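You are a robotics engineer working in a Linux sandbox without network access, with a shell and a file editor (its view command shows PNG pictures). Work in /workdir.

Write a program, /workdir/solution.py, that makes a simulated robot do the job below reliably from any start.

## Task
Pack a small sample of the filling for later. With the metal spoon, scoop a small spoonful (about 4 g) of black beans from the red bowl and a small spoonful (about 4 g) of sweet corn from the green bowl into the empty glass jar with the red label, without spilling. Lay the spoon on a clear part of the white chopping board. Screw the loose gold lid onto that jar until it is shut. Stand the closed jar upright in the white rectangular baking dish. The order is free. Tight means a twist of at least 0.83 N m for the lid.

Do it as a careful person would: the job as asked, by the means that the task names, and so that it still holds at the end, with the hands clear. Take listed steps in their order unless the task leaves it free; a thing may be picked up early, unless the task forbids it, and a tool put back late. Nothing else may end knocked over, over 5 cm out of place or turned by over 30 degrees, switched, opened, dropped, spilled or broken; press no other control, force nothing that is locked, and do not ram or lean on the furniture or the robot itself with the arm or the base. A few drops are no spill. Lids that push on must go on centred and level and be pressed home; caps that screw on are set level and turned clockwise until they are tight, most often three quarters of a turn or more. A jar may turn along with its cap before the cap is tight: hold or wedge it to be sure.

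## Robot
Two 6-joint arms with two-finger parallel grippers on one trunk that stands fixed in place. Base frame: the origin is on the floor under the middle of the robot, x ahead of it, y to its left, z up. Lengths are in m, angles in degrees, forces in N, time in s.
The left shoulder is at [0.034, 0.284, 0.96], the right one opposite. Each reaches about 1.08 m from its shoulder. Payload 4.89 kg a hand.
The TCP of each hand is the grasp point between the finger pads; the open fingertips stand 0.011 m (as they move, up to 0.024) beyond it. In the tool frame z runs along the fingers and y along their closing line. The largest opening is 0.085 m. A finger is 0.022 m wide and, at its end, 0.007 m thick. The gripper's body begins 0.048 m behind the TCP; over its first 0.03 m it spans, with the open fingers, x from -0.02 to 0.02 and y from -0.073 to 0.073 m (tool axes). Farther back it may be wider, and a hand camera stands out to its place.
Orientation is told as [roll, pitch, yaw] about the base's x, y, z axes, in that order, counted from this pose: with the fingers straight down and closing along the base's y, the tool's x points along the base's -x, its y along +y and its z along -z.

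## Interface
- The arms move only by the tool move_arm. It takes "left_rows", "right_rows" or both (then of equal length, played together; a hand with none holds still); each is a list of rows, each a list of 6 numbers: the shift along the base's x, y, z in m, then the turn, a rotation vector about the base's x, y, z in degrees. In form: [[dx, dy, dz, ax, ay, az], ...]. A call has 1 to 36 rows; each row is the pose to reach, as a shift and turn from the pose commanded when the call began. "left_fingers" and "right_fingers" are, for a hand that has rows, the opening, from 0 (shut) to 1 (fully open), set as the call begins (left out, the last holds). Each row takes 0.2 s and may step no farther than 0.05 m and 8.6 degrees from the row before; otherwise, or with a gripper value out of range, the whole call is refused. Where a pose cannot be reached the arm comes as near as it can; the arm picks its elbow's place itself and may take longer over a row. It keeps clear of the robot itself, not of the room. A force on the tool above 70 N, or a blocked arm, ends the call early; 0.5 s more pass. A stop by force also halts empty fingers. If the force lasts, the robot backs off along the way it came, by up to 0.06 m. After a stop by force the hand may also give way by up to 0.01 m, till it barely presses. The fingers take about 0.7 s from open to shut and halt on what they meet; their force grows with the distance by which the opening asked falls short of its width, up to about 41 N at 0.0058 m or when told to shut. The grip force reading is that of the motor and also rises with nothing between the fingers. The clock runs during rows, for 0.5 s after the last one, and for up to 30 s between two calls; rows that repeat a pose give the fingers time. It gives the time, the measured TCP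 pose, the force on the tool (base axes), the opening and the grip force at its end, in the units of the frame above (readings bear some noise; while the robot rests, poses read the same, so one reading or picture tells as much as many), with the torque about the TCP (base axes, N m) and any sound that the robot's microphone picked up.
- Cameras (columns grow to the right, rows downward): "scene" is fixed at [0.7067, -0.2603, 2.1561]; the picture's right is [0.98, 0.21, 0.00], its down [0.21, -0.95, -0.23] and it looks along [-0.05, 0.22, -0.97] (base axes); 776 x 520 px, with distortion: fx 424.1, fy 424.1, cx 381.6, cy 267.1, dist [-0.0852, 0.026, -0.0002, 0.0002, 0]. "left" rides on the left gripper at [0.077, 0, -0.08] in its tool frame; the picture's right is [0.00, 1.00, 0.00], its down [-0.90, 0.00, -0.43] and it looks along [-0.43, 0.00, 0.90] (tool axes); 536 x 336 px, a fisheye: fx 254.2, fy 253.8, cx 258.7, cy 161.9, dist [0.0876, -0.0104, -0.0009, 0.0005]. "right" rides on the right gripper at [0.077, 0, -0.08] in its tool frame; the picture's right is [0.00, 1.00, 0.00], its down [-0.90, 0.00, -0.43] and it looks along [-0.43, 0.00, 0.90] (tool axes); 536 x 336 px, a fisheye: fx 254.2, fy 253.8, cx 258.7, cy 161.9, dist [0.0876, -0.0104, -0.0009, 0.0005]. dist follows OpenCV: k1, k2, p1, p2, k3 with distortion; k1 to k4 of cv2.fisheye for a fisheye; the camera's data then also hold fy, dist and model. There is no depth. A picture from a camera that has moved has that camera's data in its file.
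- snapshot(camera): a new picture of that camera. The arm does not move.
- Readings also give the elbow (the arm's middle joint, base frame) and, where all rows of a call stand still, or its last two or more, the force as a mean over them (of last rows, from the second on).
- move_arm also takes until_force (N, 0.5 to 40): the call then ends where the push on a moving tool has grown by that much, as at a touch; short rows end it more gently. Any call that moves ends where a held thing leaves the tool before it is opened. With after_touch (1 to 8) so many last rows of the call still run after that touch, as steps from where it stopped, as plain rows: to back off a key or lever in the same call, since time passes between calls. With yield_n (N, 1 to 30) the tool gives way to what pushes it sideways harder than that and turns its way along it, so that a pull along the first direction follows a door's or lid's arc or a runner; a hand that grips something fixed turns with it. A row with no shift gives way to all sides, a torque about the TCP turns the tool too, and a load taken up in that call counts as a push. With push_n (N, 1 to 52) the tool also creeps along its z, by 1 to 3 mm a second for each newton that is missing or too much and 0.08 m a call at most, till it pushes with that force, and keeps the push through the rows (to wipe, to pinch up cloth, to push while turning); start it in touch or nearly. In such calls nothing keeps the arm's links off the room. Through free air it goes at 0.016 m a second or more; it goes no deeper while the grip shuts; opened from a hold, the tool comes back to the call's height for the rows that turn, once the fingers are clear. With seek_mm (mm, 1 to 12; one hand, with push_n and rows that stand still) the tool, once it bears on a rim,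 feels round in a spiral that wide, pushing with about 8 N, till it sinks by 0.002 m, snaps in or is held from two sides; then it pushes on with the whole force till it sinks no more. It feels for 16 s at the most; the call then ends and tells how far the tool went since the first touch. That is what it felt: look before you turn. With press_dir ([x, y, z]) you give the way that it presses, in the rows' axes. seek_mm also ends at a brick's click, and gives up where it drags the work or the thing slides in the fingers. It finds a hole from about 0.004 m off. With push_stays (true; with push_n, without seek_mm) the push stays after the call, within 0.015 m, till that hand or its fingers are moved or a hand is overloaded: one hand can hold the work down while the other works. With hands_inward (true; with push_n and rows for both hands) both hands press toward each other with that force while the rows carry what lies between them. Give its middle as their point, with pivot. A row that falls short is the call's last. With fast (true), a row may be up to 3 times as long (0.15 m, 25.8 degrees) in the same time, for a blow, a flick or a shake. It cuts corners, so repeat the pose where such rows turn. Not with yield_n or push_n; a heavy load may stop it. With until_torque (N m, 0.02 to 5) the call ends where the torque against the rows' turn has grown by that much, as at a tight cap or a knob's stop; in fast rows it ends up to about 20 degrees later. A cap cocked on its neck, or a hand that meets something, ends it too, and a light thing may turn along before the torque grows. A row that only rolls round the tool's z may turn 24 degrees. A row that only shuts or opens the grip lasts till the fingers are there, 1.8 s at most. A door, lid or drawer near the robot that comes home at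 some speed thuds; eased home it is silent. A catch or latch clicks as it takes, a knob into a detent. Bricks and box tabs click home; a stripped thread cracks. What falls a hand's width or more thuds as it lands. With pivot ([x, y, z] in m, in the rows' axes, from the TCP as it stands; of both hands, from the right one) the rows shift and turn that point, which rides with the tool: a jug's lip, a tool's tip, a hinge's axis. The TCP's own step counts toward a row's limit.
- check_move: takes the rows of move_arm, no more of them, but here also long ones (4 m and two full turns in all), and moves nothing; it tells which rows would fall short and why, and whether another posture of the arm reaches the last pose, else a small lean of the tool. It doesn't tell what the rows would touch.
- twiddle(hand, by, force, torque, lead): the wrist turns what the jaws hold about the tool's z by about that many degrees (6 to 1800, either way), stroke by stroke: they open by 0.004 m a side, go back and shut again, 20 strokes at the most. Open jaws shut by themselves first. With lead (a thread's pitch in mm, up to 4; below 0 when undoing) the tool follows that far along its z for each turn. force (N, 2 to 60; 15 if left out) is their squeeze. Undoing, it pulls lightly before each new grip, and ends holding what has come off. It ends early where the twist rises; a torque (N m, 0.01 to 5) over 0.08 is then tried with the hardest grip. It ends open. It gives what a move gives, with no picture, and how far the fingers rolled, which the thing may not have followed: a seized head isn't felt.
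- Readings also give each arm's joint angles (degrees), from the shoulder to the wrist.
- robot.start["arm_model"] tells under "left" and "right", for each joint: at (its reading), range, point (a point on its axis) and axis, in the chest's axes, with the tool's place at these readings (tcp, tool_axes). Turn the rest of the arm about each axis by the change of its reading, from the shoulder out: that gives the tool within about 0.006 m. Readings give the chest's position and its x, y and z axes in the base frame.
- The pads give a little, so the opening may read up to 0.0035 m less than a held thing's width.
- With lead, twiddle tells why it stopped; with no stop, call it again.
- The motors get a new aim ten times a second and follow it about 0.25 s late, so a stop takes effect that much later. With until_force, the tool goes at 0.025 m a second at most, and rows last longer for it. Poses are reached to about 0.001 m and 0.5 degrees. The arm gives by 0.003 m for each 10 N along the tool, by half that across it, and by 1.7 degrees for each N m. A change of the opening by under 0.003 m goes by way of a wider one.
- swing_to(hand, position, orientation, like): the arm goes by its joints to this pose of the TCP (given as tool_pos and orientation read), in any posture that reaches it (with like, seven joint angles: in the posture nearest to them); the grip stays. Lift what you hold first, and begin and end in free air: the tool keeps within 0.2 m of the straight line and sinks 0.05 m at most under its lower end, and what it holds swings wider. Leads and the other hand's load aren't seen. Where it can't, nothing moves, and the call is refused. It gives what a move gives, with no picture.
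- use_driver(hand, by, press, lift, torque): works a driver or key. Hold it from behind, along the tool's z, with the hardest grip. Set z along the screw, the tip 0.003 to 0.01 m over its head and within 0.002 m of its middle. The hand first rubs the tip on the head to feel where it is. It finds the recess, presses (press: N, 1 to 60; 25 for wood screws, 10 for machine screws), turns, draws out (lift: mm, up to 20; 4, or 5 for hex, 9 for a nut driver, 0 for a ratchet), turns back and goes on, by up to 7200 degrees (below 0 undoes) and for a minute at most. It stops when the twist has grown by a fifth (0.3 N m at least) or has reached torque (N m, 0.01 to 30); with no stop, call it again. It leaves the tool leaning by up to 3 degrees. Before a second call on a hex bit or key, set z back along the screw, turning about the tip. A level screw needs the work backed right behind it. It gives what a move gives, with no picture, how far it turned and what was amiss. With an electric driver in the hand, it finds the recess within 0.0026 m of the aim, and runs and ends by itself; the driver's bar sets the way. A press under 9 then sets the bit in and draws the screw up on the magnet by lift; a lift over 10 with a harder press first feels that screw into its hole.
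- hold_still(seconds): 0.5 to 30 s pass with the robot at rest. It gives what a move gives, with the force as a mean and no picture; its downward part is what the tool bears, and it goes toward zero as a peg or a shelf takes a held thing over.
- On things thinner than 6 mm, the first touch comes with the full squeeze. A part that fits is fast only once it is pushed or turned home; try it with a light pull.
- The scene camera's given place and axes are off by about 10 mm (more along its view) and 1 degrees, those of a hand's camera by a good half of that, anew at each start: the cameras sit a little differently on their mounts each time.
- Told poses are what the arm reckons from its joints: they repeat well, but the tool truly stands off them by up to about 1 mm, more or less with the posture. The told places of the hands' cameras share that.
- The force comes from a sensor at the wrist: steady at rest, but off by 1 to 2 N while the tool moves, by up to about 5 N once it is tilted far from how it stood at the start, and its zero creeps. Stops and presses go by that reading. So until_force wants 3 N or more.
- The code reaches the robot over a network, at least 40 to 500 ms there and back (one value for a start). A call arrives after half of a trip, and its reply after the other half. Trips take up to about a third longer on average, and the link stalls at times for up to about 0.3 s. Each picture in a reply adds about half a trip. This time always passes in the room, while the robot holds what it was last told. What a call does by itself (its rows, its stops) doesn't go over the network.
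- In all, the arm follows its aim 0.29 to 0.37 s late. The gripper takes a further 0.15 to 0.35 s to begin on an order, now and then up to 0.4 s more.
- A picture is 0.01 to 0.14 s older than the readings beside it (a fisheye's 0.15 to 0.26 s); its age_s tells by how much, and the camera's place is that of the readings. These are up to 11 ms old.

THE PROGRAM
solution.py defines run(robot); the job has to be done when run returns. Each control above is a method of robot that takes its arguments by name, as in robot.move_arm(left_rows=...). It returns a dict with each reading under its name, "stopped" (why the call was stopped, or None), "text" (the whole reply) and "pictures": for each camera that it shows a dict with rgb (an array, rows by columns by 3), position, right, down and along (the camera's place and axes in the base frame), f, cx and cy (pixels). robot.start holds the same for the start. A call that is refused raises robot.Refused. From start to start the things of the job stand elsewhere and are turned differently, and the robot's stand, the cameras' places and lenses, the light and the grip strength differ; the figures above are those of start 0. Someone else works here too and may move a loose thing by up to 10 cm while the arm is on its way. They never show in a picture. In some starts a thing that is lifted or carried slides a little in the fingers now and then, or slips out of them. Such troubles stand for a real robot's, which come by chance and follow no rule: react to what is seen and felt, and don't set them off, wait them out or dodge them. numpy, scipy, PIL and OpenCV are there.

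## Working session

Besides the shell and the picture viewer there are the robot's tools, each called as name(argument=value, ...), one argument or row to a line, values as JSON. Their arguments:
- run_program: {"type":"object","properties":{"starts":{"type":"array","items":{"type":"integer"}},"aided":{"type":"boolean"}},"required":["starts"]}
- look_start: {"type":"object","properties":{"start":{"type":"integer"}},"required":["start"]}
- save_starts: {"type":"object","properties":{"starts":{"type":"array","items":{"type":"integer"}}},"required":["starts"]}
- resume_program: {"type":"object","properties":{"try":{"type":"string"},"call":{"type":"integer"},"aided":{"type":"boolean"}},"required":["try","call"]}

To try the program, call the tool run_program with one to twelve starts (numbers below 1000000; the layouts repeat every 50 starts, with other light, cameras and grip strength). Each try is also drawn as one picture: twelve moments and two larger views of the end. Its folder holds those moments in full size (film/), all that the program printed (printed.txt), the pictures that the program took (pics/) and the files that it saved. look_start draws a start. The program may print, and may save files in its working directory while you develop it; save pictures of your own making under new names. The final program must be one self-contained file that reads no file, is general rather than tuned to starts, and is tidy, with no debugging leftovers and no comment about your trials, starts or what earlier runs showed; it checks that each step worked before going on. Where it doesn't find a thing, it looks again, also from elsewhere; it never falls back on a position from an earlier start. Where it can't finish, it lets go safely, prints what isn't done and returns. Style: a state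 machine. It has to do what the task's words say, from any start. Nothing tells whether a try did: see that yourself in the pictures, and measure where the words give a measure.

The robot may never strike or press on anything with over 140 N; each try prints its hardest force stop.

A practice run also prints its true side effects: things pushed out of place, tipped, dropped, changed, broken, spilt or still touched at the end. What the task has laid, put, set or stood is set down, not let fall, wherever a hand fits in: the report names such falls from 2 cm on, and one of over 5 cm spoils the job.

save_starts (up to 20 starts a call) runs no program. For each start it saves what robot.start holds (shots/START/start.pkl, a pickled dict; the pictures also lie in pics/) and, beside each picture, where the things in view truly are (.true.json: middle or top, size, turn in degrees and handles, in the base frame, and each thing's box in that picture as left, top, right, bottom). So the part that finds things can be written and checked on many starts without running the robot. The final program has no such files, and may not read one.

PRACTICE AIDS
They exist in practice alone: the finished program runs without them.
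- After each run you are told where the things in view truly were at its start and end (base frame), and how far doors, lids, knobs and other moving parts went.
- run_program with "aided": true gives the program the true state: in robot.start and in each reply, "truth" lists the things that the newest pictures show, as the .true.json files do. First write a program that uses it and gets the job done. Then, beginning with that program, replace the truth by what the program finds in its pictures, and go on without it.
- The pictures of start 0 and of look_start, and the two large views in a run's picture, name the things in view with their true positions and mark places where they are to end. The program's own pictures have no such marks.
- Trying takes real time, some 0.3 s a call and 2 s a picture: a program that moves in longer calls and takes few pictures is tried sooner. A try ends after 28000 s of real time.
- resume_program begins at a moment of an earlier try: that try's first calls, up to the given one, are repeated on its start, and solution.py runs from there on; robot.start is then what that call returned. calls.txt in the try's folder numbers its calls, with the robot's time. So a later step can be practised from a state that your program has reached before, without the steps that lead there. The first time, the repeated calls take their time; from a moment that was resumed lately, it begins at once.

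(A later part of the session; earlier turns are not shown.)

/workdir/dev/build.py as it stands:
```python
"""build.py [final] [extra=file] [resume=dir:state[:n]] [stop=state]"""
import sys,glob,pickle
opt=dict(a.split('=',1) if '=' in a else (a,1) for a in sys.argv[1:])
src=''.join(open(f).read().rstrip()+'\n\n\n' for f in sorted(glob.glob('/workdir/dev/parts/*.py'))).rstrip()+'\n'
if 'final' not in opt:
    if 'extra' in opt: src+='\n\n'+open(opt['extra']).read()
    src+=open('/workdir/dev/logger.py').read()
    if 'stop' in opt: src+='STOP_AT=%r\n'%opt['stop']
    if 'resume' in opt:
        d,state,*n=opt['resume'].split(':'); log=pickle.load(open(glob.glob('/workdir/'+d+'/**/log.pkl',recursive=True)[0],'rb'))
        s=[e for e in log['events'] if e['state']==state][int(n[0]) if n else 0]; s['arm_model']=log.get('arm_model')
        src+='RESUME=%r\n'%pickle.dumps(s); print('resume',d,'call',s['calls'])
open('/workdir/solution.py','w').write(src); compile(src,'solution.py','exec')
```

```bash
cd /workdir && python3 dev/build.py && wc -l dev/parts/*.py && cat dev/parts/10_head.py dev/parts/20_camera.py
```

```text
  127 dev/parts/10_head.py
  200 dev/parts/20_camera.py
  217 dev/parts/25_things.py
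  143 dev/parts/27_find.py
  381 dev/parts/30_arm.py
  140 dev/parts/35_ways.py
  697 dev/parts/40_job.py
 1905 total
"""Spoon beans and corn into a jar, lay the spoon on the board, shut the jar, stand it in the dish.

The job is a state machine (class Job).  Both hand cameras calibrate themselves on the
pattern of the counter; every thing is found in their pictures and looked at again just
before it is used.  The left hand picks the spoon up and passes it to the right hand,
which scoops, pours and lays it down.  The left hand holds the jar while the right hand
screws the lid on.  Lengths are in m, angles in degrees, forces in N, masses in g.
A pose is a 4 x 4 matrix in the base frame.
"""
import collections
import contextlib
import itertools
import time

import cv2
import numpy as np
from scipy import ndimage
from scipy.optimize import least_squares
from scipy.spatial.transform import Rotation, Slerp

UP = np.array([0.0, 0.0, 1.0])
FINGERS_DOWN = np.diag([-1.0, 1.0, -1.0])


class Trouble(Exception):
    """A step cannot be done as things stand."""


class OutOfReach(Trouble):
    """No pose or route keeps within the joints' ranges and clear of the room."""


class Lost(Trouble):
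    """A thing is not where it was thought to be."""

    def __init__(self, thing, how):
        super().__init__(f"the {thing.name} {how}")
        self.thing = thing


# ---------------------------------------------------------------- geometry

def frame(position=(0.0, 0.0, 0.0), axes=np.eye(3)):
    pose = np.eye(4)
    pose[:3, :3], pose[:3, 3] = axes, position
    return pose


def spot(pose):
    return pose[..., :3, 3]


def placed(pose, points):
    """Points that are given in the axes of a pose (or of many), in the base frame."""
    return np.asarray(points) @ pose[..., :3, :3].swapaxes(-1, -2) + spot(pose)[..., None, :]


def shifted(pose, shift):
    return frame(shift) @ pose


def raised(pose, height):
    return shifted(pose, height * UP)


def drawn_back(pose, distance):
    return pose @ frame((0.0, 0.0, -distance))


def attitude(yaw, pitch=0.0, roll=0.0):
    """Axes whose x heads along yaw and dips by pitch, rolled about that x."""
    return Rotation.from_euler("ZYX", [yaw, pitch, roll], degrees=True).as_matrix()


def aim(yaw, dip, roll=0.0):
    """Tool axes: the fingers head along yaw and dip; with no roll the camera is on top."""
    return attitude(yaw, dip, roll) @ np.array([[0.0, 0.0, 1.0], [0.0, -1.0, 0.0], [1.0, 0.0, 0.0]])


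def heading(yaw):
    return np.array([np.cos(np.radians(yaw)), np.sin(np.radians(yaw)), 0.0])


def bearing(vector):
    return float(np.degrees(np.arctan2(vector[1], vector[0])))


def wrap(degrees):
    return (degrees + 180.0) % 360.0 - 180.0


def at_height(xy, z):
    return np.array([xy[0], xy[1], z], float)


def apart(a, b):
    """Distance between two places as seen from above."""
    return float(np.hypot(a[0] - b[0], a[1] - b[1]))


def strides(poses):
    """Lengths and turns of the steps between successive poses."""
    poses = np.asarray(poses)
    cosine = (np.einsum("nij,nij->n", poses[1:, :3, :3], poses[:-1, :3, :3]) - 1) / 2
    return np.linalg.norm(np.diff(spot(poses), axis=0), axis=1), np.degrees(np.arccos(np.clip(cosine, -1, 1)))


def between(poses, marks, wanted):
    """Poses at the wanted marks, along a way that passes the given poses at their marks."""
    poses, wanted = np.asarray(poses), np.clip(wanted, marks[0], marks[-1])
    result = np.tile(np.eye(4), (len(wanted), 1, 1))
    result[:, :3, :3] = Slerp(marks, Rotation.from_matrix(poses[:, :3, :3]))(wanted).as_matrix()
    result[:, :3, 3] = np.column_stack([np.interp(wanted, marks, values) for values in spot(poses).T])
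    return result


def paced(poses, step, swing):
    """Marks that count the steps along a way, where a step may be that long and turn that far."""
    lengths, turns = strides(poses)
    return np.r_[0.0, np.cumsum(np.maximum(lengths / step, turns / swing) + 1e-6)]


def subdivided(poses, step=0.015, swing=6.0):
    marks = paced(poses, step, swing)
    return between(poses, marks, np.union1d(marks, np.arange(0.0, marks[-1])))


# ---------------------------------------------------------------- cameras

def smooth(image, sigma):
    return cv2.GaussianBlur(np.asarray(image, np.float32), (0, 0), sigma)


def ramp(values, zero, one):
    return np.clip((values - zero) / (one - zero), 0, 1)


def edge_field(rgb):
    """Per pixel, a vector at twice the angle of the colour edge there; its length nears 1 on strong edges."""
    logs = np.log(smooth(rgb, 0.7) + 25)
    channels = np.dstack([logs.mean(2), 2.5 * (logs[..., 0] - logs[..., 1]), 2 * (logs[..., 1] - logs[..., 2])])
    down, across = np.gradient(channels, axis=(0, 1))
    tensor = smooth(np.dstack([(down * down).sum(2), (across * across).sum(2), (down * across).sum(2)]), 0.7)
    energy = tensor[..., 0] + tensor[..., 1]
    energy += 4 * np.median(energy) + 1e-4
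    return np.dstack([tensor[..., 0] - tensor[..., 1], -2 * tensor[..., 2]]) / energy[..., None]


def tints_of(rgb):
    """Per pixel, how far it is of each colour that matters here, from 0 to 1."""
    red, green, blue = np.moveaxis(np.log(rgb.astype(np.float32) + 6), 2, 0)
    warmth, yellowness = red - green, green - blue
    light = np.log((rgb.mean(2, dtype=np.float32) + 6) / np.float32(np.median(rgb) + 6))
    return {"red": ramp(warmth - 0.5 * yellowness, 0.3, 0.5),
            "green": ramp(yellowness - warmth, 0.1, 0.25) * ramp(warmth, 0.28, 0.18),
            "yellow": ramp(yellowness - warmth, 0.15, 0.45),
            "black": ramp(light, -0.5, -0.9),
            "grey": ramp(warmth + yellowness, 0.6, 0.35),
            "white": ramp(light, 0.1, 0.35) * ramp(warmth + yellowness, 0.55, 0.35)}


class Chart:
    """A raster over a level rectangle: rows run along the base's x, columns along its y."""

    def __init__(self, low, high, step):
        self.low, self.high, self.step = np.array(low[:2], float), np.array(high[:2], float), step
        self.shape = tuple(np.round((self.high - self.low) / step).astype(int) + 1)

    @classmethod
    def around(cls, centre, reach, step):
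        return cls(np.array(centre[:2]) - reach, np.array(centre[:2]) + reach, step)

    def place(self, cell):
        return self.low + self.step * np.asarray(cell, float)

    def cell(self, xy):
        return (np.asarray(xy, float)[..., :2] - self.low) / self.step

    def points(self, z):
        xy = self.place(np.moveaxis(np.indices(self.shape), 0, -1))
        return np.dstack([xy, np.full(self.shape, z)])


class View:
    """A fisheye picture of a hand camera, with the place that it was taken from."""

    def __init__(self, picture, hand, mount_error, robot_balls):
        self.hand, self.rgb = hand, np.ascontiguousarray(picture["rgb"], np.uint8)
        self.focal = np.array([picture["f"], picture.get("fy", picture["f"])])
        self.centre = np.array([picture["cx"], picture["cy"]])
        self.lens = np.asarray(picture["dist"], float)[:4]
        self.told_origin = np.array(picture["position"], float)
        self.told_axes = np.array([picture["right"], picture["down"], picture["along"]], float)
        self.mount_with(mount_error)
        self.free_depth = self._free_depth(robot_balls)
        self.edges, self.tints = edge_field(self.rgb), tints_of(self.rgb)

    def mount_with(self, error):
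        """Correct the told place by a shift and a rotation vector in the camera's axes."""
        self.origin = self.told_origin + error[:3] @ self.told_axes
        self.axes = Rotation.from_rotvec(error[3:]).as_matrix() @ self.told_axes

    def _free_depth(self, balls):
        """For each pixel, how far it sees before the robot or the lens's dark corners are in the way."""
        rows, columns = self.rgb.shape[:2]
        local = self.local_rays(np.moveaxis(np.mgrid[1.5:rows:4, 1.5:columns:4][::-1], 0, -1))
        offsets = balls[:, :3] - self.origin
        distances = np.linalg.norm(offsets, axis=1)
        ahead = local @ self.axes @ offsets.T
        covered = (ahead > 0) & (distances ** 2 - ahead ** 2 < (balls[:, 3] + 0.003) ** 2)
        depth = np.where(covered & (distances > 0.05), distances + balls[:, 3], 9.0).min(-1)
        depth[local[..., 2] < 0.48] = 0
        return cv2.resize(depth.astype(np.float32), (columns, rows), interpolation=cv2.INTER_NEAREST)

    def _stretch(self, angle):
        return 1 + np.polyval(np.r_[self.lens[::-1], 0.0], angle * angle)

    def pixels(self, points):
        local = (np.asarray(points, float) - self.origin) @ self.axes.T
        off_axis = np.hypot(local[..., 0], local[..., 1]) + 1e-12
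        angle = np.minimum(np.arctan2(off_axis, local[..., 2]), 1.5)
        scale = angle * self._stretch(angle) / off_axis
        return local[..., :2] * scale[..., None] * self.focal + self.centre

    def local_rays(self, pixels):
        flat = (np.asarray(pixels, float) - self.centre) / self.focal
        radius = np.linalg.norm(flat, axis=-1, keepdims=True) + 1e-12
        angle = radius
        for _ in range(10):
            angle = radius / self._stretch(angle)
        return np.concatenate([flat / radius * np.sin(angle), np.cos(angle)], -1)

    def on_level(self, local_rays, z):
        """Where these rays meet the level z."""
        rays = local_rays @ self.axes
        return self.origin + rays * ((z - self.origin[2]) / rays[..., 2])[..., None]

    def sample(self, points, image=None):
        """The picture's values at these points (a 2-d array of them), and which are in sight."""
        where = self.pixels(points).astype(np.float32)
        image = self.rgb if image is None else image
        values = cv2.remap(image, where, None, cv2.INTER_LINEAR, borderMode=cv2.BORDER_REPLICATE)
        free = cv2.remap(self.free_depth, where, None, cv2.INTER_NEAREST)
        return values.astype(np.float32), np.linalg.norm(points - self.origin, axis=-1) < free

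    def sees(self, points):
        """The share of these points that are in sight."""
        return float(self.sample(np.reshape(points, (1, -1, 3)))[1].mean())


def fine_pattern(view, points):
    """The counter's grain as this view shows it at the charted points, and where it is sharp."""
    rgb, seen = view.sample(points)
    grey = np.log(rgb.sum(2) + 30)
    offset = points - view.origin
    seen &= np.linalg.norm(offset, axis=2) < -1.6 * offset[..., 2]
    grain = smooth(grey, 0.8) - smooth(grey, 4)
    return np.tanh(grain / 0.08) * seen, seen


def peak_offset(score, peak):
    """Sub-cell place of a peak that does not lie on the border."""
    i, j = peak
    lines = (score[i - 1:i + 2, j], score[i, j - 1:j + 2])
    return np.array([0.5 * (a - c) / min(a - 2 * b + c, -1e-9) for a, b, c in lines])


def match_patterns(chart, first, second, reach, half=14):
    """Pairs of places where two charted patterns show the same bit of counter."""
    (image_a, seen_a), (image_b, seen_b) = first, second
    usable = cv2.erode((seen_a & seen_b).astype(np.uint8), np.ones((2 * half + 5,) * 2))
    edge = half + reach
    pairs = []
    for i, j in itertools.product(*(range(edge, size - edge, 20) for size in chart.shape)):
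        patch = image_a[i - half:i + half + 1, j - half:j + half + 1]
        if not usable[i, j] or patch.std() < 0.1:
            continue
        area = image_b[i - edge:i + edge + 1, j - edge:j + edge + 1]
        score = cv2.matchTemplate(area, patch, cv2.TM_CCOEFF_NORMED)
        peak = np.unravel_index(score.argmax(), score.shape)
        if score[peak] > 0.55 and 0 < min(peak) and max(peak) < 2 * reach:
            shift = np.array(peak) + peak_offset(score, peak) - reach
            pairs.append([chart.place([i, j]), chart.place(shift + [i, j])])
    return np.array(pairs)


def calibrate(views, counter_guess):
    """Fit the mount errors of the cameras and the counter's height, so that the views agree.

    Returns the errors by hand, the height, and the places at which they see bare counter.
    """
    hands = sorted({view.hand for view in views})
    chart = Chart((0.34, -0.72), (1.2, 0.84), 0.0015)
    spread = np.r_[np.tile([0.005] * 3 + [0.012] * 3, len(hands)), 0.03]
    fit = np.zeros(len(spread))

    def adopt(values):
        for view in views:
            start = 6 * hands.index(view.hand)
            view.mount_with((values * spread)[start:start + 6])
        return counter_guess + values[-1] * spread[-1]

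    def misfits(values):
        z = adopt(values)
        return [(a.on_level(rays_a, z) - b.on_level(rays_b, z))[:, :2] for a, b, rays_a, rays_b in links]

    def residuals(values):
        return np.r_[np.concatenate(misfits(values)).ravel() / 0.0005, 0.5 * values]

    for reach, scales in ((22, (8.0, 2.0)), (4, (1.0,))):
        z = adopt(fit)
        points = chart.points(z)
        patterns = [fine_pattern(view, points) for view in views]
        links = []
        for (a, pattern_a), (b, pattern_b) in itertools.combinations(zip(views, patterns), 2):
            pairs = match_patterns(chart, pattern_a, pattern_b, reach)
            if len(pairs) >= 5:
                places = np.dstack([pairs, np.full(pairs.shape[:2], z)])
                links.append((a, b, a.local_rays(a.pixels(places[:, 0])), b.local_rays(b.pixels(places[:, 1]))))
        if not links:
            raise Trouble("the cameras find no pattern on the counter")
        for scale in scales:
            fit = least_squares(residuals, fit, loss="cauchy", f_scale=scale, max_nfev=25).x
    bare = np.concatenate([a.on_level(rays, z)[np.linalg.norm(misfit, axis=1) < 0.001]
                           for (a, _, rays, _), misfit in zip(links, misfits(fit))])
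    errors = {hand: (fit * spread)[6 * k:6 * k + 6] for k, hand in enumerate(hands)}
    return errors, adopt(fit), bare
```

```bash
cd /workdir && cat dev/parts/25_things.py dev/parts/27_find.py
```

```text
# ---------------------------------------------------------------- things

def circle(radius, height, count=32, half_arc=180):
    return np.array([radius * heading(yaw) + height * UP for yaw in np.linspace(-half_arc, half_arc, count + 1)])


def strokes(*lines, longest=0.012):
    """Lines through points, cut into short strokes: an array of pairs of points."""
    pieces = []
    for a, b in itertools.chain(*(zip(line, line[1:]) for line in map(np.asarray, lines))):
        cuts = np.linspace(a, b, int(np.ceil(np.linalg.norm(b - a) / longest)) + 1)
        pieces += zip(cuts, cuts[1:])
    return np.array(pieces)


def mirrored(line, *signs):
    return [np.asarray(line) * sign for sign in ((1, 1, 1),) + signs]


def dots(half_length, half_width, height, count=5):
    return np.array([(x, y, height) for x in np.linspace(-half_length, half_length, count)
                     for y in np.linspace(-half_width, half_width, count)])


def shifts(*reaches, step=0.0015):
    """Poses on a grid that reaches that far along x, y and z."""
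    lines = [np.linspace(-reach, reach, 2 * round(reach / step) + 1) for reach in reaches]
    return np.array([frame(shift) for shift in itertools.product(*lines)])


QUARTERS = ((1, -1, 1), (-1, 1, 1), (-1, -1, 1))


class Thing:
    """A thing on the counter or in a hand.  Its axes begin at the middle of its foot."""

    name = ""
    blocks = ()         # upright rounded boxes that cover it: half length, half width, rounding, height
    signs = ()          # what a picture shows of it: an edge or a tint, the strokes or points, a weight
    yaws = (0,)         # the turns in which it looks different
    plain = 0.75        # the likeness from which it counts as seen
    thinnest = 0.0      # a grip narrower than this has lost it
    level_only = False  # it may not be rolled over

    def __init__(self):
        self.rest, self.carrier = None, None
        self.handled = False    # from then on it may also stand on the board or in the dish
        self.ruled_out = []     # places at which a close look has not found it

    def flanks(self, eye):
        """More signs, which depend on where the camera is (in the thing's axes)."""
        return []

    @contextlib.contextmanager
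    def supposed_at(self, place):
        """For planning: meanwhile it counts as standing at this place."""
        truly = self.rest, self.carrier
        self.rest, self.carrier = frame(place), None
        try:
            yield
        finally:
            self.rest, self.carrier = truly

    @property
    def pose(self):
        return self.carrier.pose @ self.carrier.hold if self.carrier else self.rest

    @property
    def place(self):
        return spot(self.pose)

    @property
    def yaw(self):
        return bearing(self.pose[:3, 0])


class Bowl(Thing):
    plain = 0.9

    def __init__(self, name, radius, height, tint, filling, cover):
        super().__init__()
        self.name, self.radius, self.height, self.filling = name, radius, height, filling
        self.cover = cover                  # square mm of the spoon that a spoonful of the filling hides
        self.mouth, self.level = radius - 0.004, height - 0.035
        self.depth = 0.005                  # how deep the next scoop goes
        self.poured, self.given = 0.0, 0.0  # how much of the filling has left the spoon, and is in the jar
        self.blocks = [(0, 0, radius, height)]
        self.signs = [("edge", strokes(circle(radius - 0.0038, height, 40), circle(radius, height - 0.001, 40)), 1.0),
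                      (tint, circle(radius - 0.0015, height), 0.3), (filling, dots(0.015, 0.015, height - 0.025), 0.3)]

    def weigh(self, spoon_pose, view):
        """The mass of the heap on the spoon."""
        return SPOONFUL * (load_on(spoon_pose, view, self.filling) / self.cover) ** 1.5


class Jar(Thing):
    name, radius, height, mouth = "jar", 0.0375, 0.158, 0.023
    label = (0.017, 0.092)      # the heights of its edges
    girth = 0.069               # a grip narrower than this no longer has it by the body
    blocks = [(0, 0, radius, 0.125), (0, 0, 0.031, 0.163)]
    balls = np.array([(0, 0, z, 0.038) for z in (0.038, 0.08, 0.125)]
                     + [(*point, 0.012) for point in circle(0.026, 0.012, 8)])
    signs = [("edge", strokes(circle(0.0244, height, 32), circle(0.0272, height - 0.001, 32)), 0.7),
             ("edge", strokes(circle(radius, label[1], 24)), 0.3), ("edge", strokes(circle(radius, label[0], 24)), 0.1),
             ("red", circle(0.025, 0.07), 0.1)]
    plain, thinnest, level_only = 0.6, 0.045, True

    def flanks(self, eye):
        half_arc = np.degrees(np.arccos(min(self.radius / np.hypot(*eye[:2]), 0.9)))
        sides = [[self.radius * heading(yaw) + z * UP for z in self.label] for yaw in (-half_arc, half_arc)]
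        arcs = np.array([circle(self.radius, z, 24, 0.85 * half_arc) for z in self.label])
        facing = attitude(bearing(eye)).T
        return [("edge", strokes(*sides) @ facing, 0.45), ("edge", strokes(*arcs) @ facing, 0.35),
                ("red", (arcs[1] - 0.0025 * UP) @ facing, 0.2), ("red", (arcs[1] + 0.006 * UP) @ facing, -0.1)]


class Lid(Thing):
    name, radius, height = "lid", 0.0305, 0.0145
    blocks = [(0, 0, radius, height)]
    balls = np.array([(*point, 0.008) for point in circle(0.023, 0.008, 8)])
    signs = [("edge", strokes(circle(0.0295, 0.0135)), 0.7), ("yellow", circle(0.026, height), 0.4),
             ("yellow", circle(0.038, 0.012), -0.4)]
    thinnest = 0.04

    def flanks(self, eye):
        return [("edge", strokes(circle(self.radius, 0.003, 16, 60)) @ attitude(bearing(eye)).T, 0.15)]


class Spoon(Thing):
    name, height = "spoon", 0.018
    blocks = [(0.08, 0.004, 0.015, height)]
    balls = np.array([(-0.04, 0, 0.007, 0.007), (-0.01, 0, 0.012, 0.007), (0.02, 0, 0.016, 0.007),
                      (0.052, 0, 0.016, 0.016), (0.078, 0, 0.016, 0.016)])
    edge = np.array([(-0.0945, 0, 0.003), (-0.093, 0.004, 0.003), (-0.088, 0.006, 0.002), (-0.07, 0.006, 0.002),
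                     (-0.05, 0.0052, 0.005), (-0.025, 0.0043, 0.009), (0, 0.0035, 0.0135), (0.025, 0.003, 0.017),
                     (0.031, 0.0035, 0.016), (0.035, 0.008, 0.0145), (0.04, 0.0135, 0.014), (0.046, 0.017, 0.014),
                     (0.053, 0.019, 0.014), (0.06, 0.0195, 0.014), (0.067, 0.019, 0.014), (0.074, 0.0172, 0.014),
                     (0.081, 0.0145, 0.014), (0.087, 0.011, 0.014), (0.092, 0.0062, 0.014), (0.0945, 0, 0.014)])
    tip = edge[-1]
    hub = np.array([0.064, 0.0, 0.038])     # the centre about which its bowl rocks
    underside = np.array([(0, 0), (-0.005, -0.006), (-0.015, -0.011), (-0.029, -0.014), (-0.045, -0.012),
                          (-0.055, -0.006), (-0.061, 0), (-0.07, 0.002), (-0.0945, -0.0015), (-0.145, -0.01),
                          (-0.175, -0.014), (-0.189, -0.013)])      # along and up, from the tip
    outline = [("edge", strokes(*mirrored(edge[8:], (1, -1, 1)), longest=0.005), 0.9),
               ("edge", strokes(*mirrored(edge[:8], (1, -1, 1)), longest=0.013), 0.7)]
    hollow = dots(0.012, 0.01, 0.012, 3) + (0.06, 0, 0)
    signs = outline + [("grey", hollow, 0.2), ("white", hollow, -0.3), ("grey", edge[2:8] * (1, 0, 1), 0.15),
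                       ("grey", np.concatenate(mirrored(edge[3:18] + (0, 0.01, 0), (1, -1, 1))), -0.15),
                       ("red", edge * (1, 0, 1), -0.7)]
    yaws, plain, thinnest = range(0, 360, 4), 0.78, 0.0012


class Board(Thing):
    name, height, floor = "board", 0.009, 0.009
    blocks = [(0.19, 0.126, 0.01, height)]
    edge = [(0, 0.136, height), (0.19, 0.136, height), (0.2, 0.126, height), (0.2, 0, height)]
    signs = [("edge", strokes(*mirrored(edge, *QUARTERS), longest=0.02), 1.0), ("white", dots(0.18, 0.12, height, 7), 0.3)]
    yaws, plain = range(0, 180, 3), 0.92


class Dish(Thing):
    name, height, floor = "dish", 0.06, 0.006
    blocks = [(0.115, 0.08, 0.025, height), (0.15, 0.04, 0.015, height)]
    edge = [(x, y, 0.06) for x, y in ((0, 0.104), (0.113, 0.104), (0.131, 0.096), (0.139, 0.078), (0.139, 0.062),
                                      (0.16, 0.048), (0.165, 0.038), (0.165, 0))]
    signs = [("edge", strokes(*mirrored(edge, *QUARTERS), longest=0.016), 1.0), ("white", dots(0.125, 0.09, height, 7), 0.3)]
    yaws, plain = range(0, 180, 3), 0.92


WORK_AREA = Chart((0.38, -0.58), (1.13, 0.8), 0.0025)
CLUTTER = 0.13          # beyond the work area, things are taken to stand this high


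class Room:
    """The counter and what is known to stand on it."""

    def __init__(self, counter):
        self.counter = counter
        self.beans = Bowl("bean bowl", 0.062, 0.074, "red", "black", 620)
        self.corn = Bowl("corn bowl", 0.056, 0.072, "green", "yellow", 640)
        self.jar, self.lid, self.spoon, self.board, self.dish = Jar(), Lid(), Spoon(), Board(), Dish()
        self.things = [self.board, self.dish, self.beans, self.corn, self.jar, self.lid, self.spoon]

    def _distances(self, points, ignore):
        """For each block of the things that stand here, how far the points are beside it and above it."""
        for thing in self.things:
            if thing.rest is None or thing.carrier or thing in ignore:
                continue
            local = (points - thing.place) @ thing.pose[:3, :3]
            for half_length, half_width, rounding, height in thing.blocks:
                beyond = np.maximum(np.abs(local[..., :2]) - (half_length, half_width), 0)
                yield np.hypot(beyond[..., 0], beyond[..., 1]) - rounding, local[..., 2] - height

    def footroom(self, points, ignore=()):
        """As seen from above, the least distance of the points from the things that stand here."""
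        return min((beside.min() for beside, _ in self._distances(points, ignore)), default=1.0)

    def ground(self, thing, place):
        """The height at which the thing stands, if it stands at this place."""
        for tray in (self.board, self.dish):
            if thing.handled and self.footroom(place, [other for other in self.things if other is not tray]) < 0:
                return self.counter + tray.floor
        return self.counter

    def stand(self, thing):
        """Take it that a thing which has left the hand has come to rest below."""
        thing.rest = frame(at_height(thing.place, self.ground(thing, thing.place)), attitude(thing.yaw))

    def clearance(self, balls, ignore=()):
        """For each set of balls, its least distance from the counter and the things that stand here."""
        x, y, least = balls[..., 0], balls[..., 1], balls[..., 2] - self.counter
        (front, right), (back, left) = WORK_AREA.low, WORK_AREA.high
        unseen = np.maximum(np.minimum(np.minimum(left - y, y - right), back - x), front - x), least - CLUTTER
        for beside, above in [unseen, *self._distances(balls[..., :3], ignore)]:
            outside = np.hypot(np.maximum(beside, 0), np.maximum(above, 0))
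            least = np.minimum(least, outside + np.minimum(np.maximum(beside, above), 0))
        return (least - balls[..., 3]).min(-1)
# ---------------------------------------------------------------- finding things

SHARP = 0.42            # pictures taken from farther away count for less


def likeness(thing, poses, views, signs=None):
    """For each pose, how well the views show the thing there: about 0 for not at all, 1 for plainly."""
    eyes = [(view.origin - spot(poses).mean(0)) @ poses[0, :3, :3] for view in views]
    distances = np.linalg.norm(eyes, axis=1)
    sums, shares = 0.0, 0.0
    for view, eye, trust in zip(views, eyes, (min(distances.min(), SHARP) / distances) ** 2):
        shown = [*(thing.signs if signs is None else signs), *thing.flanks(eye)]
        values, seen = zip(*(evidence(view, poses, kind, where) for kind, where, _ in shown))
        sums, shares = sums + trust * np.array(values), shares + trust * np.array(seen)
    return np.array([weight for _, _, weight in shown]) @ (sums / np.maximum(shares, 0.6))


def evidence(view, poses, kind, where):
    """For each pose, how much of one sign the view shows, and how much of it is in sight."""
    if kind == "edge":
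        first, last = placed(poses, where[:, 0]), placed(poses, where[:, 1])
        step = view.pixels(last) - view.pixels(first)
        angle = 2 * np.arctan2(step[..., 1], step[..., 0])
        field, seen = view.sample((first + last) / 2, view.edges)
        values = field[..., 0] * np.cos(angle) + field[..., 1] * np.sin(angle)
    else:
        values, seen = view.sample(placed(poses, where), view.tints[kind])
    return (values * seen).mean(1), seen.mean(1)


def climb(score, pose, moves, rounds=4):
    """Step the pose by mixes of these moves (shift, then turn, in its own axes) while the score grows."""
    mixes = np.array(list(itertools.product((0, -1, 1), repeat=len(moves)))) @ np.array(moves, float)
    best = None
    for size in 0.5 ** np.arange(rounds):
        steps = np.tile(np.eye(4), (len(mixes), 1, 1))
        steps[:, :3, 3] = size * mixes[:, :3]
        steps[:, :3, :3] = Rotation.from_rotvec(size * mixes[:, 3:], degrees=True).as_matrix()
        for _ in range(6):
            scores = score(pose @ steps)
            pose, best = pose @ steps[scores.argmax()], scores.max()
            if scores.argmax() == 0:
                break
    return pose, float(best)


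def charted(views, chart, z, layer):
    """What the views show on a level, as a mean that favours the near ones; layer reads one view."""
    points = chart.points(z)
    total, weights = 0.0, 0.0
    for view in views:
        values, seen = layer(view, points)
        weight = (seen / np.linalg.norm(points - view.origin, axis=2) ** 2)[..., None]
        total, weights = total + np.atleast_3d(values) * weight, weights + weight
    return (total / (weights + 1.0)).astype(np.float32)


def edge_layer(view, points):
    """The edge field, with its angles counted from the base's x."""
    field, seen = view.sample(points, view.edges)
    along_x, along_y = np.gradient(view.pixels(points), axis=(0, 1))
    half = 0.5 * np.arctan2(field[..., 1], field[..., 0])
    x = np.cos(half) * along_y[..., 1] - np.sin(half) * along_y[..., 0]
    y = np.sin(half) * along_x[..., 0] - np.cos(half) * along_x[..., 1]
    angle = 2 * np.arctan2(y, x)
    return np.hypot(field[..., 0], field[..., 1])[..., None] * np.dstack([np.cos(angle), np.sin(angle)]), seen


def proposals(thing, views, chart, base):
    """Poses of a thing that stands at the height base within the chart, the likeliest first."""
    reach = int(max(np.abs(where[..., :2]).max() for _, where, _ in thing.signs) * 1.25 / chart.step) + 5
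    wide = Chart(chart.low - reach * chart.step, chart.high + reach * chart.step, chart.step)
    layers = []
    for kind, where, weight in thing.signs:
        level = base + where[..., 2].mean()
        if kind == "edge":
            field = smooth(charted(views, wide, level, edge_layer), 0.6)
            steps = where[:, 1] - where[:, 0]
            angles = 2 * np.arctan2(steps[:, 1], steps[:, 0])
            layers += [(field[..., axis], where.mean(1), weight, angles - axis * np.pi / 2) for axis in (0, 1)]
        else:
            image = charted(views, wide, level, lambda view, points: view.sample(points, view.tints[kind]))
            layers.append((image[..., 0], where, weight, None))
    rows, columns = chart.shape
    best, best_yaw = np.full(chart.shape, -9, np.float32), np.zeros(chart.shape)
    for yaw in thing.yaws:
        score = np.zeros(chart.shape, np.float32)
        for image, points, weight, angles in layers:
            cells = np.round((points @ attitude(yaw).T)[:, :2] / chart.step).astype(int) + reach
            factors = np.ones(len(points)) if angles is None else np.cos(angles + 2 * np.radians(yaw))
            for (i, j), factor in zip(cells, np.float32(weight * factors / len(points))):
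                score += factor * image[i:i + rows, j:j + columns]
        best_yaw[score > best], best = yaw, np.maximum(score, best)
    peaks = np.argwhere(best == ndimage.maximum_filter(best, 9))
    for peak in sorted(map(tuple, peaks), key=lambda peak: -best[peak]):
        yield frame(at_height(chart.place(peak), base), attitude(best_yaw[peak]))


def settled(thing, pose, views, reach=0.0):
    """The pose of a standing thing near this one at which the views show it best, and its likeness."""
    def score(poses):
        return likeness(thing, poses, views)

    guesses = pose @ shifts(reach, reach, 0.0)
    moves = [(0.002, 0, 0, 0, 0, 0), (0, 0.002, 0, 0, 0, 0)] + [(0, 0, 0, 0, 0, 1.5)] * (len(thing.yaws) > 1)
    return climb(score, guesses[score(guesses).argmax()], moves)


def close_up(jar, view):
    """How far a hand that faces the jar sees it off its place, ahead and aside; the axes of that, and its likeness."""
    facing = attitude(bearing(jar.place - view.origin))
    offsets = np.array(list(itertools.product(np.arange(-20, 31) * 0.003, np.arange(-12, 13) * 0.001, (-0.0015, 0, 0.0015))))
    poses = np.array([frame(jar.place + facing @ offset, facing) for offset in offsets])
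    scores = likeness(jar, poses, [view], ())
    best = np.argmax(scores - 2 * np.minimum(np.abs(offsets[:, 0]), 0.02))
    return offsets[best], facing, scores[best]


def find(thing, views, chart, base, allowed):
    """The allowed pose within the chart at which the views show the thing best, and its likeness."""
    poses = itertools.islice(filter(allowed, proposals(thing, views, chart, base)), 6)
    return max((settled(thing, pose, views) for pose in poses), key=lambda fit: fit[1], default=(None, 0.0))


def in_hand(spoon, views, rolls=()):
    """The pose at which the views show the held spoon best, and its likeness.

    It may have slid or pitched between the pads; it is also tried with these rolls about its handle.
    """
    def score(poses):
        return likeness(spoon, poses, views, spoon.outline)

    pads = spoon.carrier.pose @ frame(PAD_MIDDLE * UP)
    pitched = np.array([pads @ frame(axes=attitude(0, pitch)) @ np.linalg.inv(pads) for pitch in np.arange(-24, 24.1, 1.2)])
    pivot = frame(spot(pads), spoon.pose[:3, :3])
    moves = np.diag([0.001, 0.0007, 0.001, 3.0, 0.7, 0.5])[[0, 1, 2, 3, 4, 5] if len(rolls) else [0, 1, 2, 4, 5]]
    starts = []
    for roll in (0, *rolls):
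        rolled = pivot @ frame(axes=attitude(0, 0, roll)) @ np.linalg.inv(pivot) @ spoon.pose
        guesses = (pitched[:, None] @ rolled @ shifts(0.015, 0.003, 0.0)).reshape(-1, 4, 4)
        starts.append(guesses[score(guesses).argmax()])
    likeliest = [starts[k] for k in np.argsort(-score(np.array(starts)))[:3]]
    return max((climb(score, start, moves, rounds=2) for start in (spoon.pose, *likeliest)), key=lambda fit: fit[1])
```

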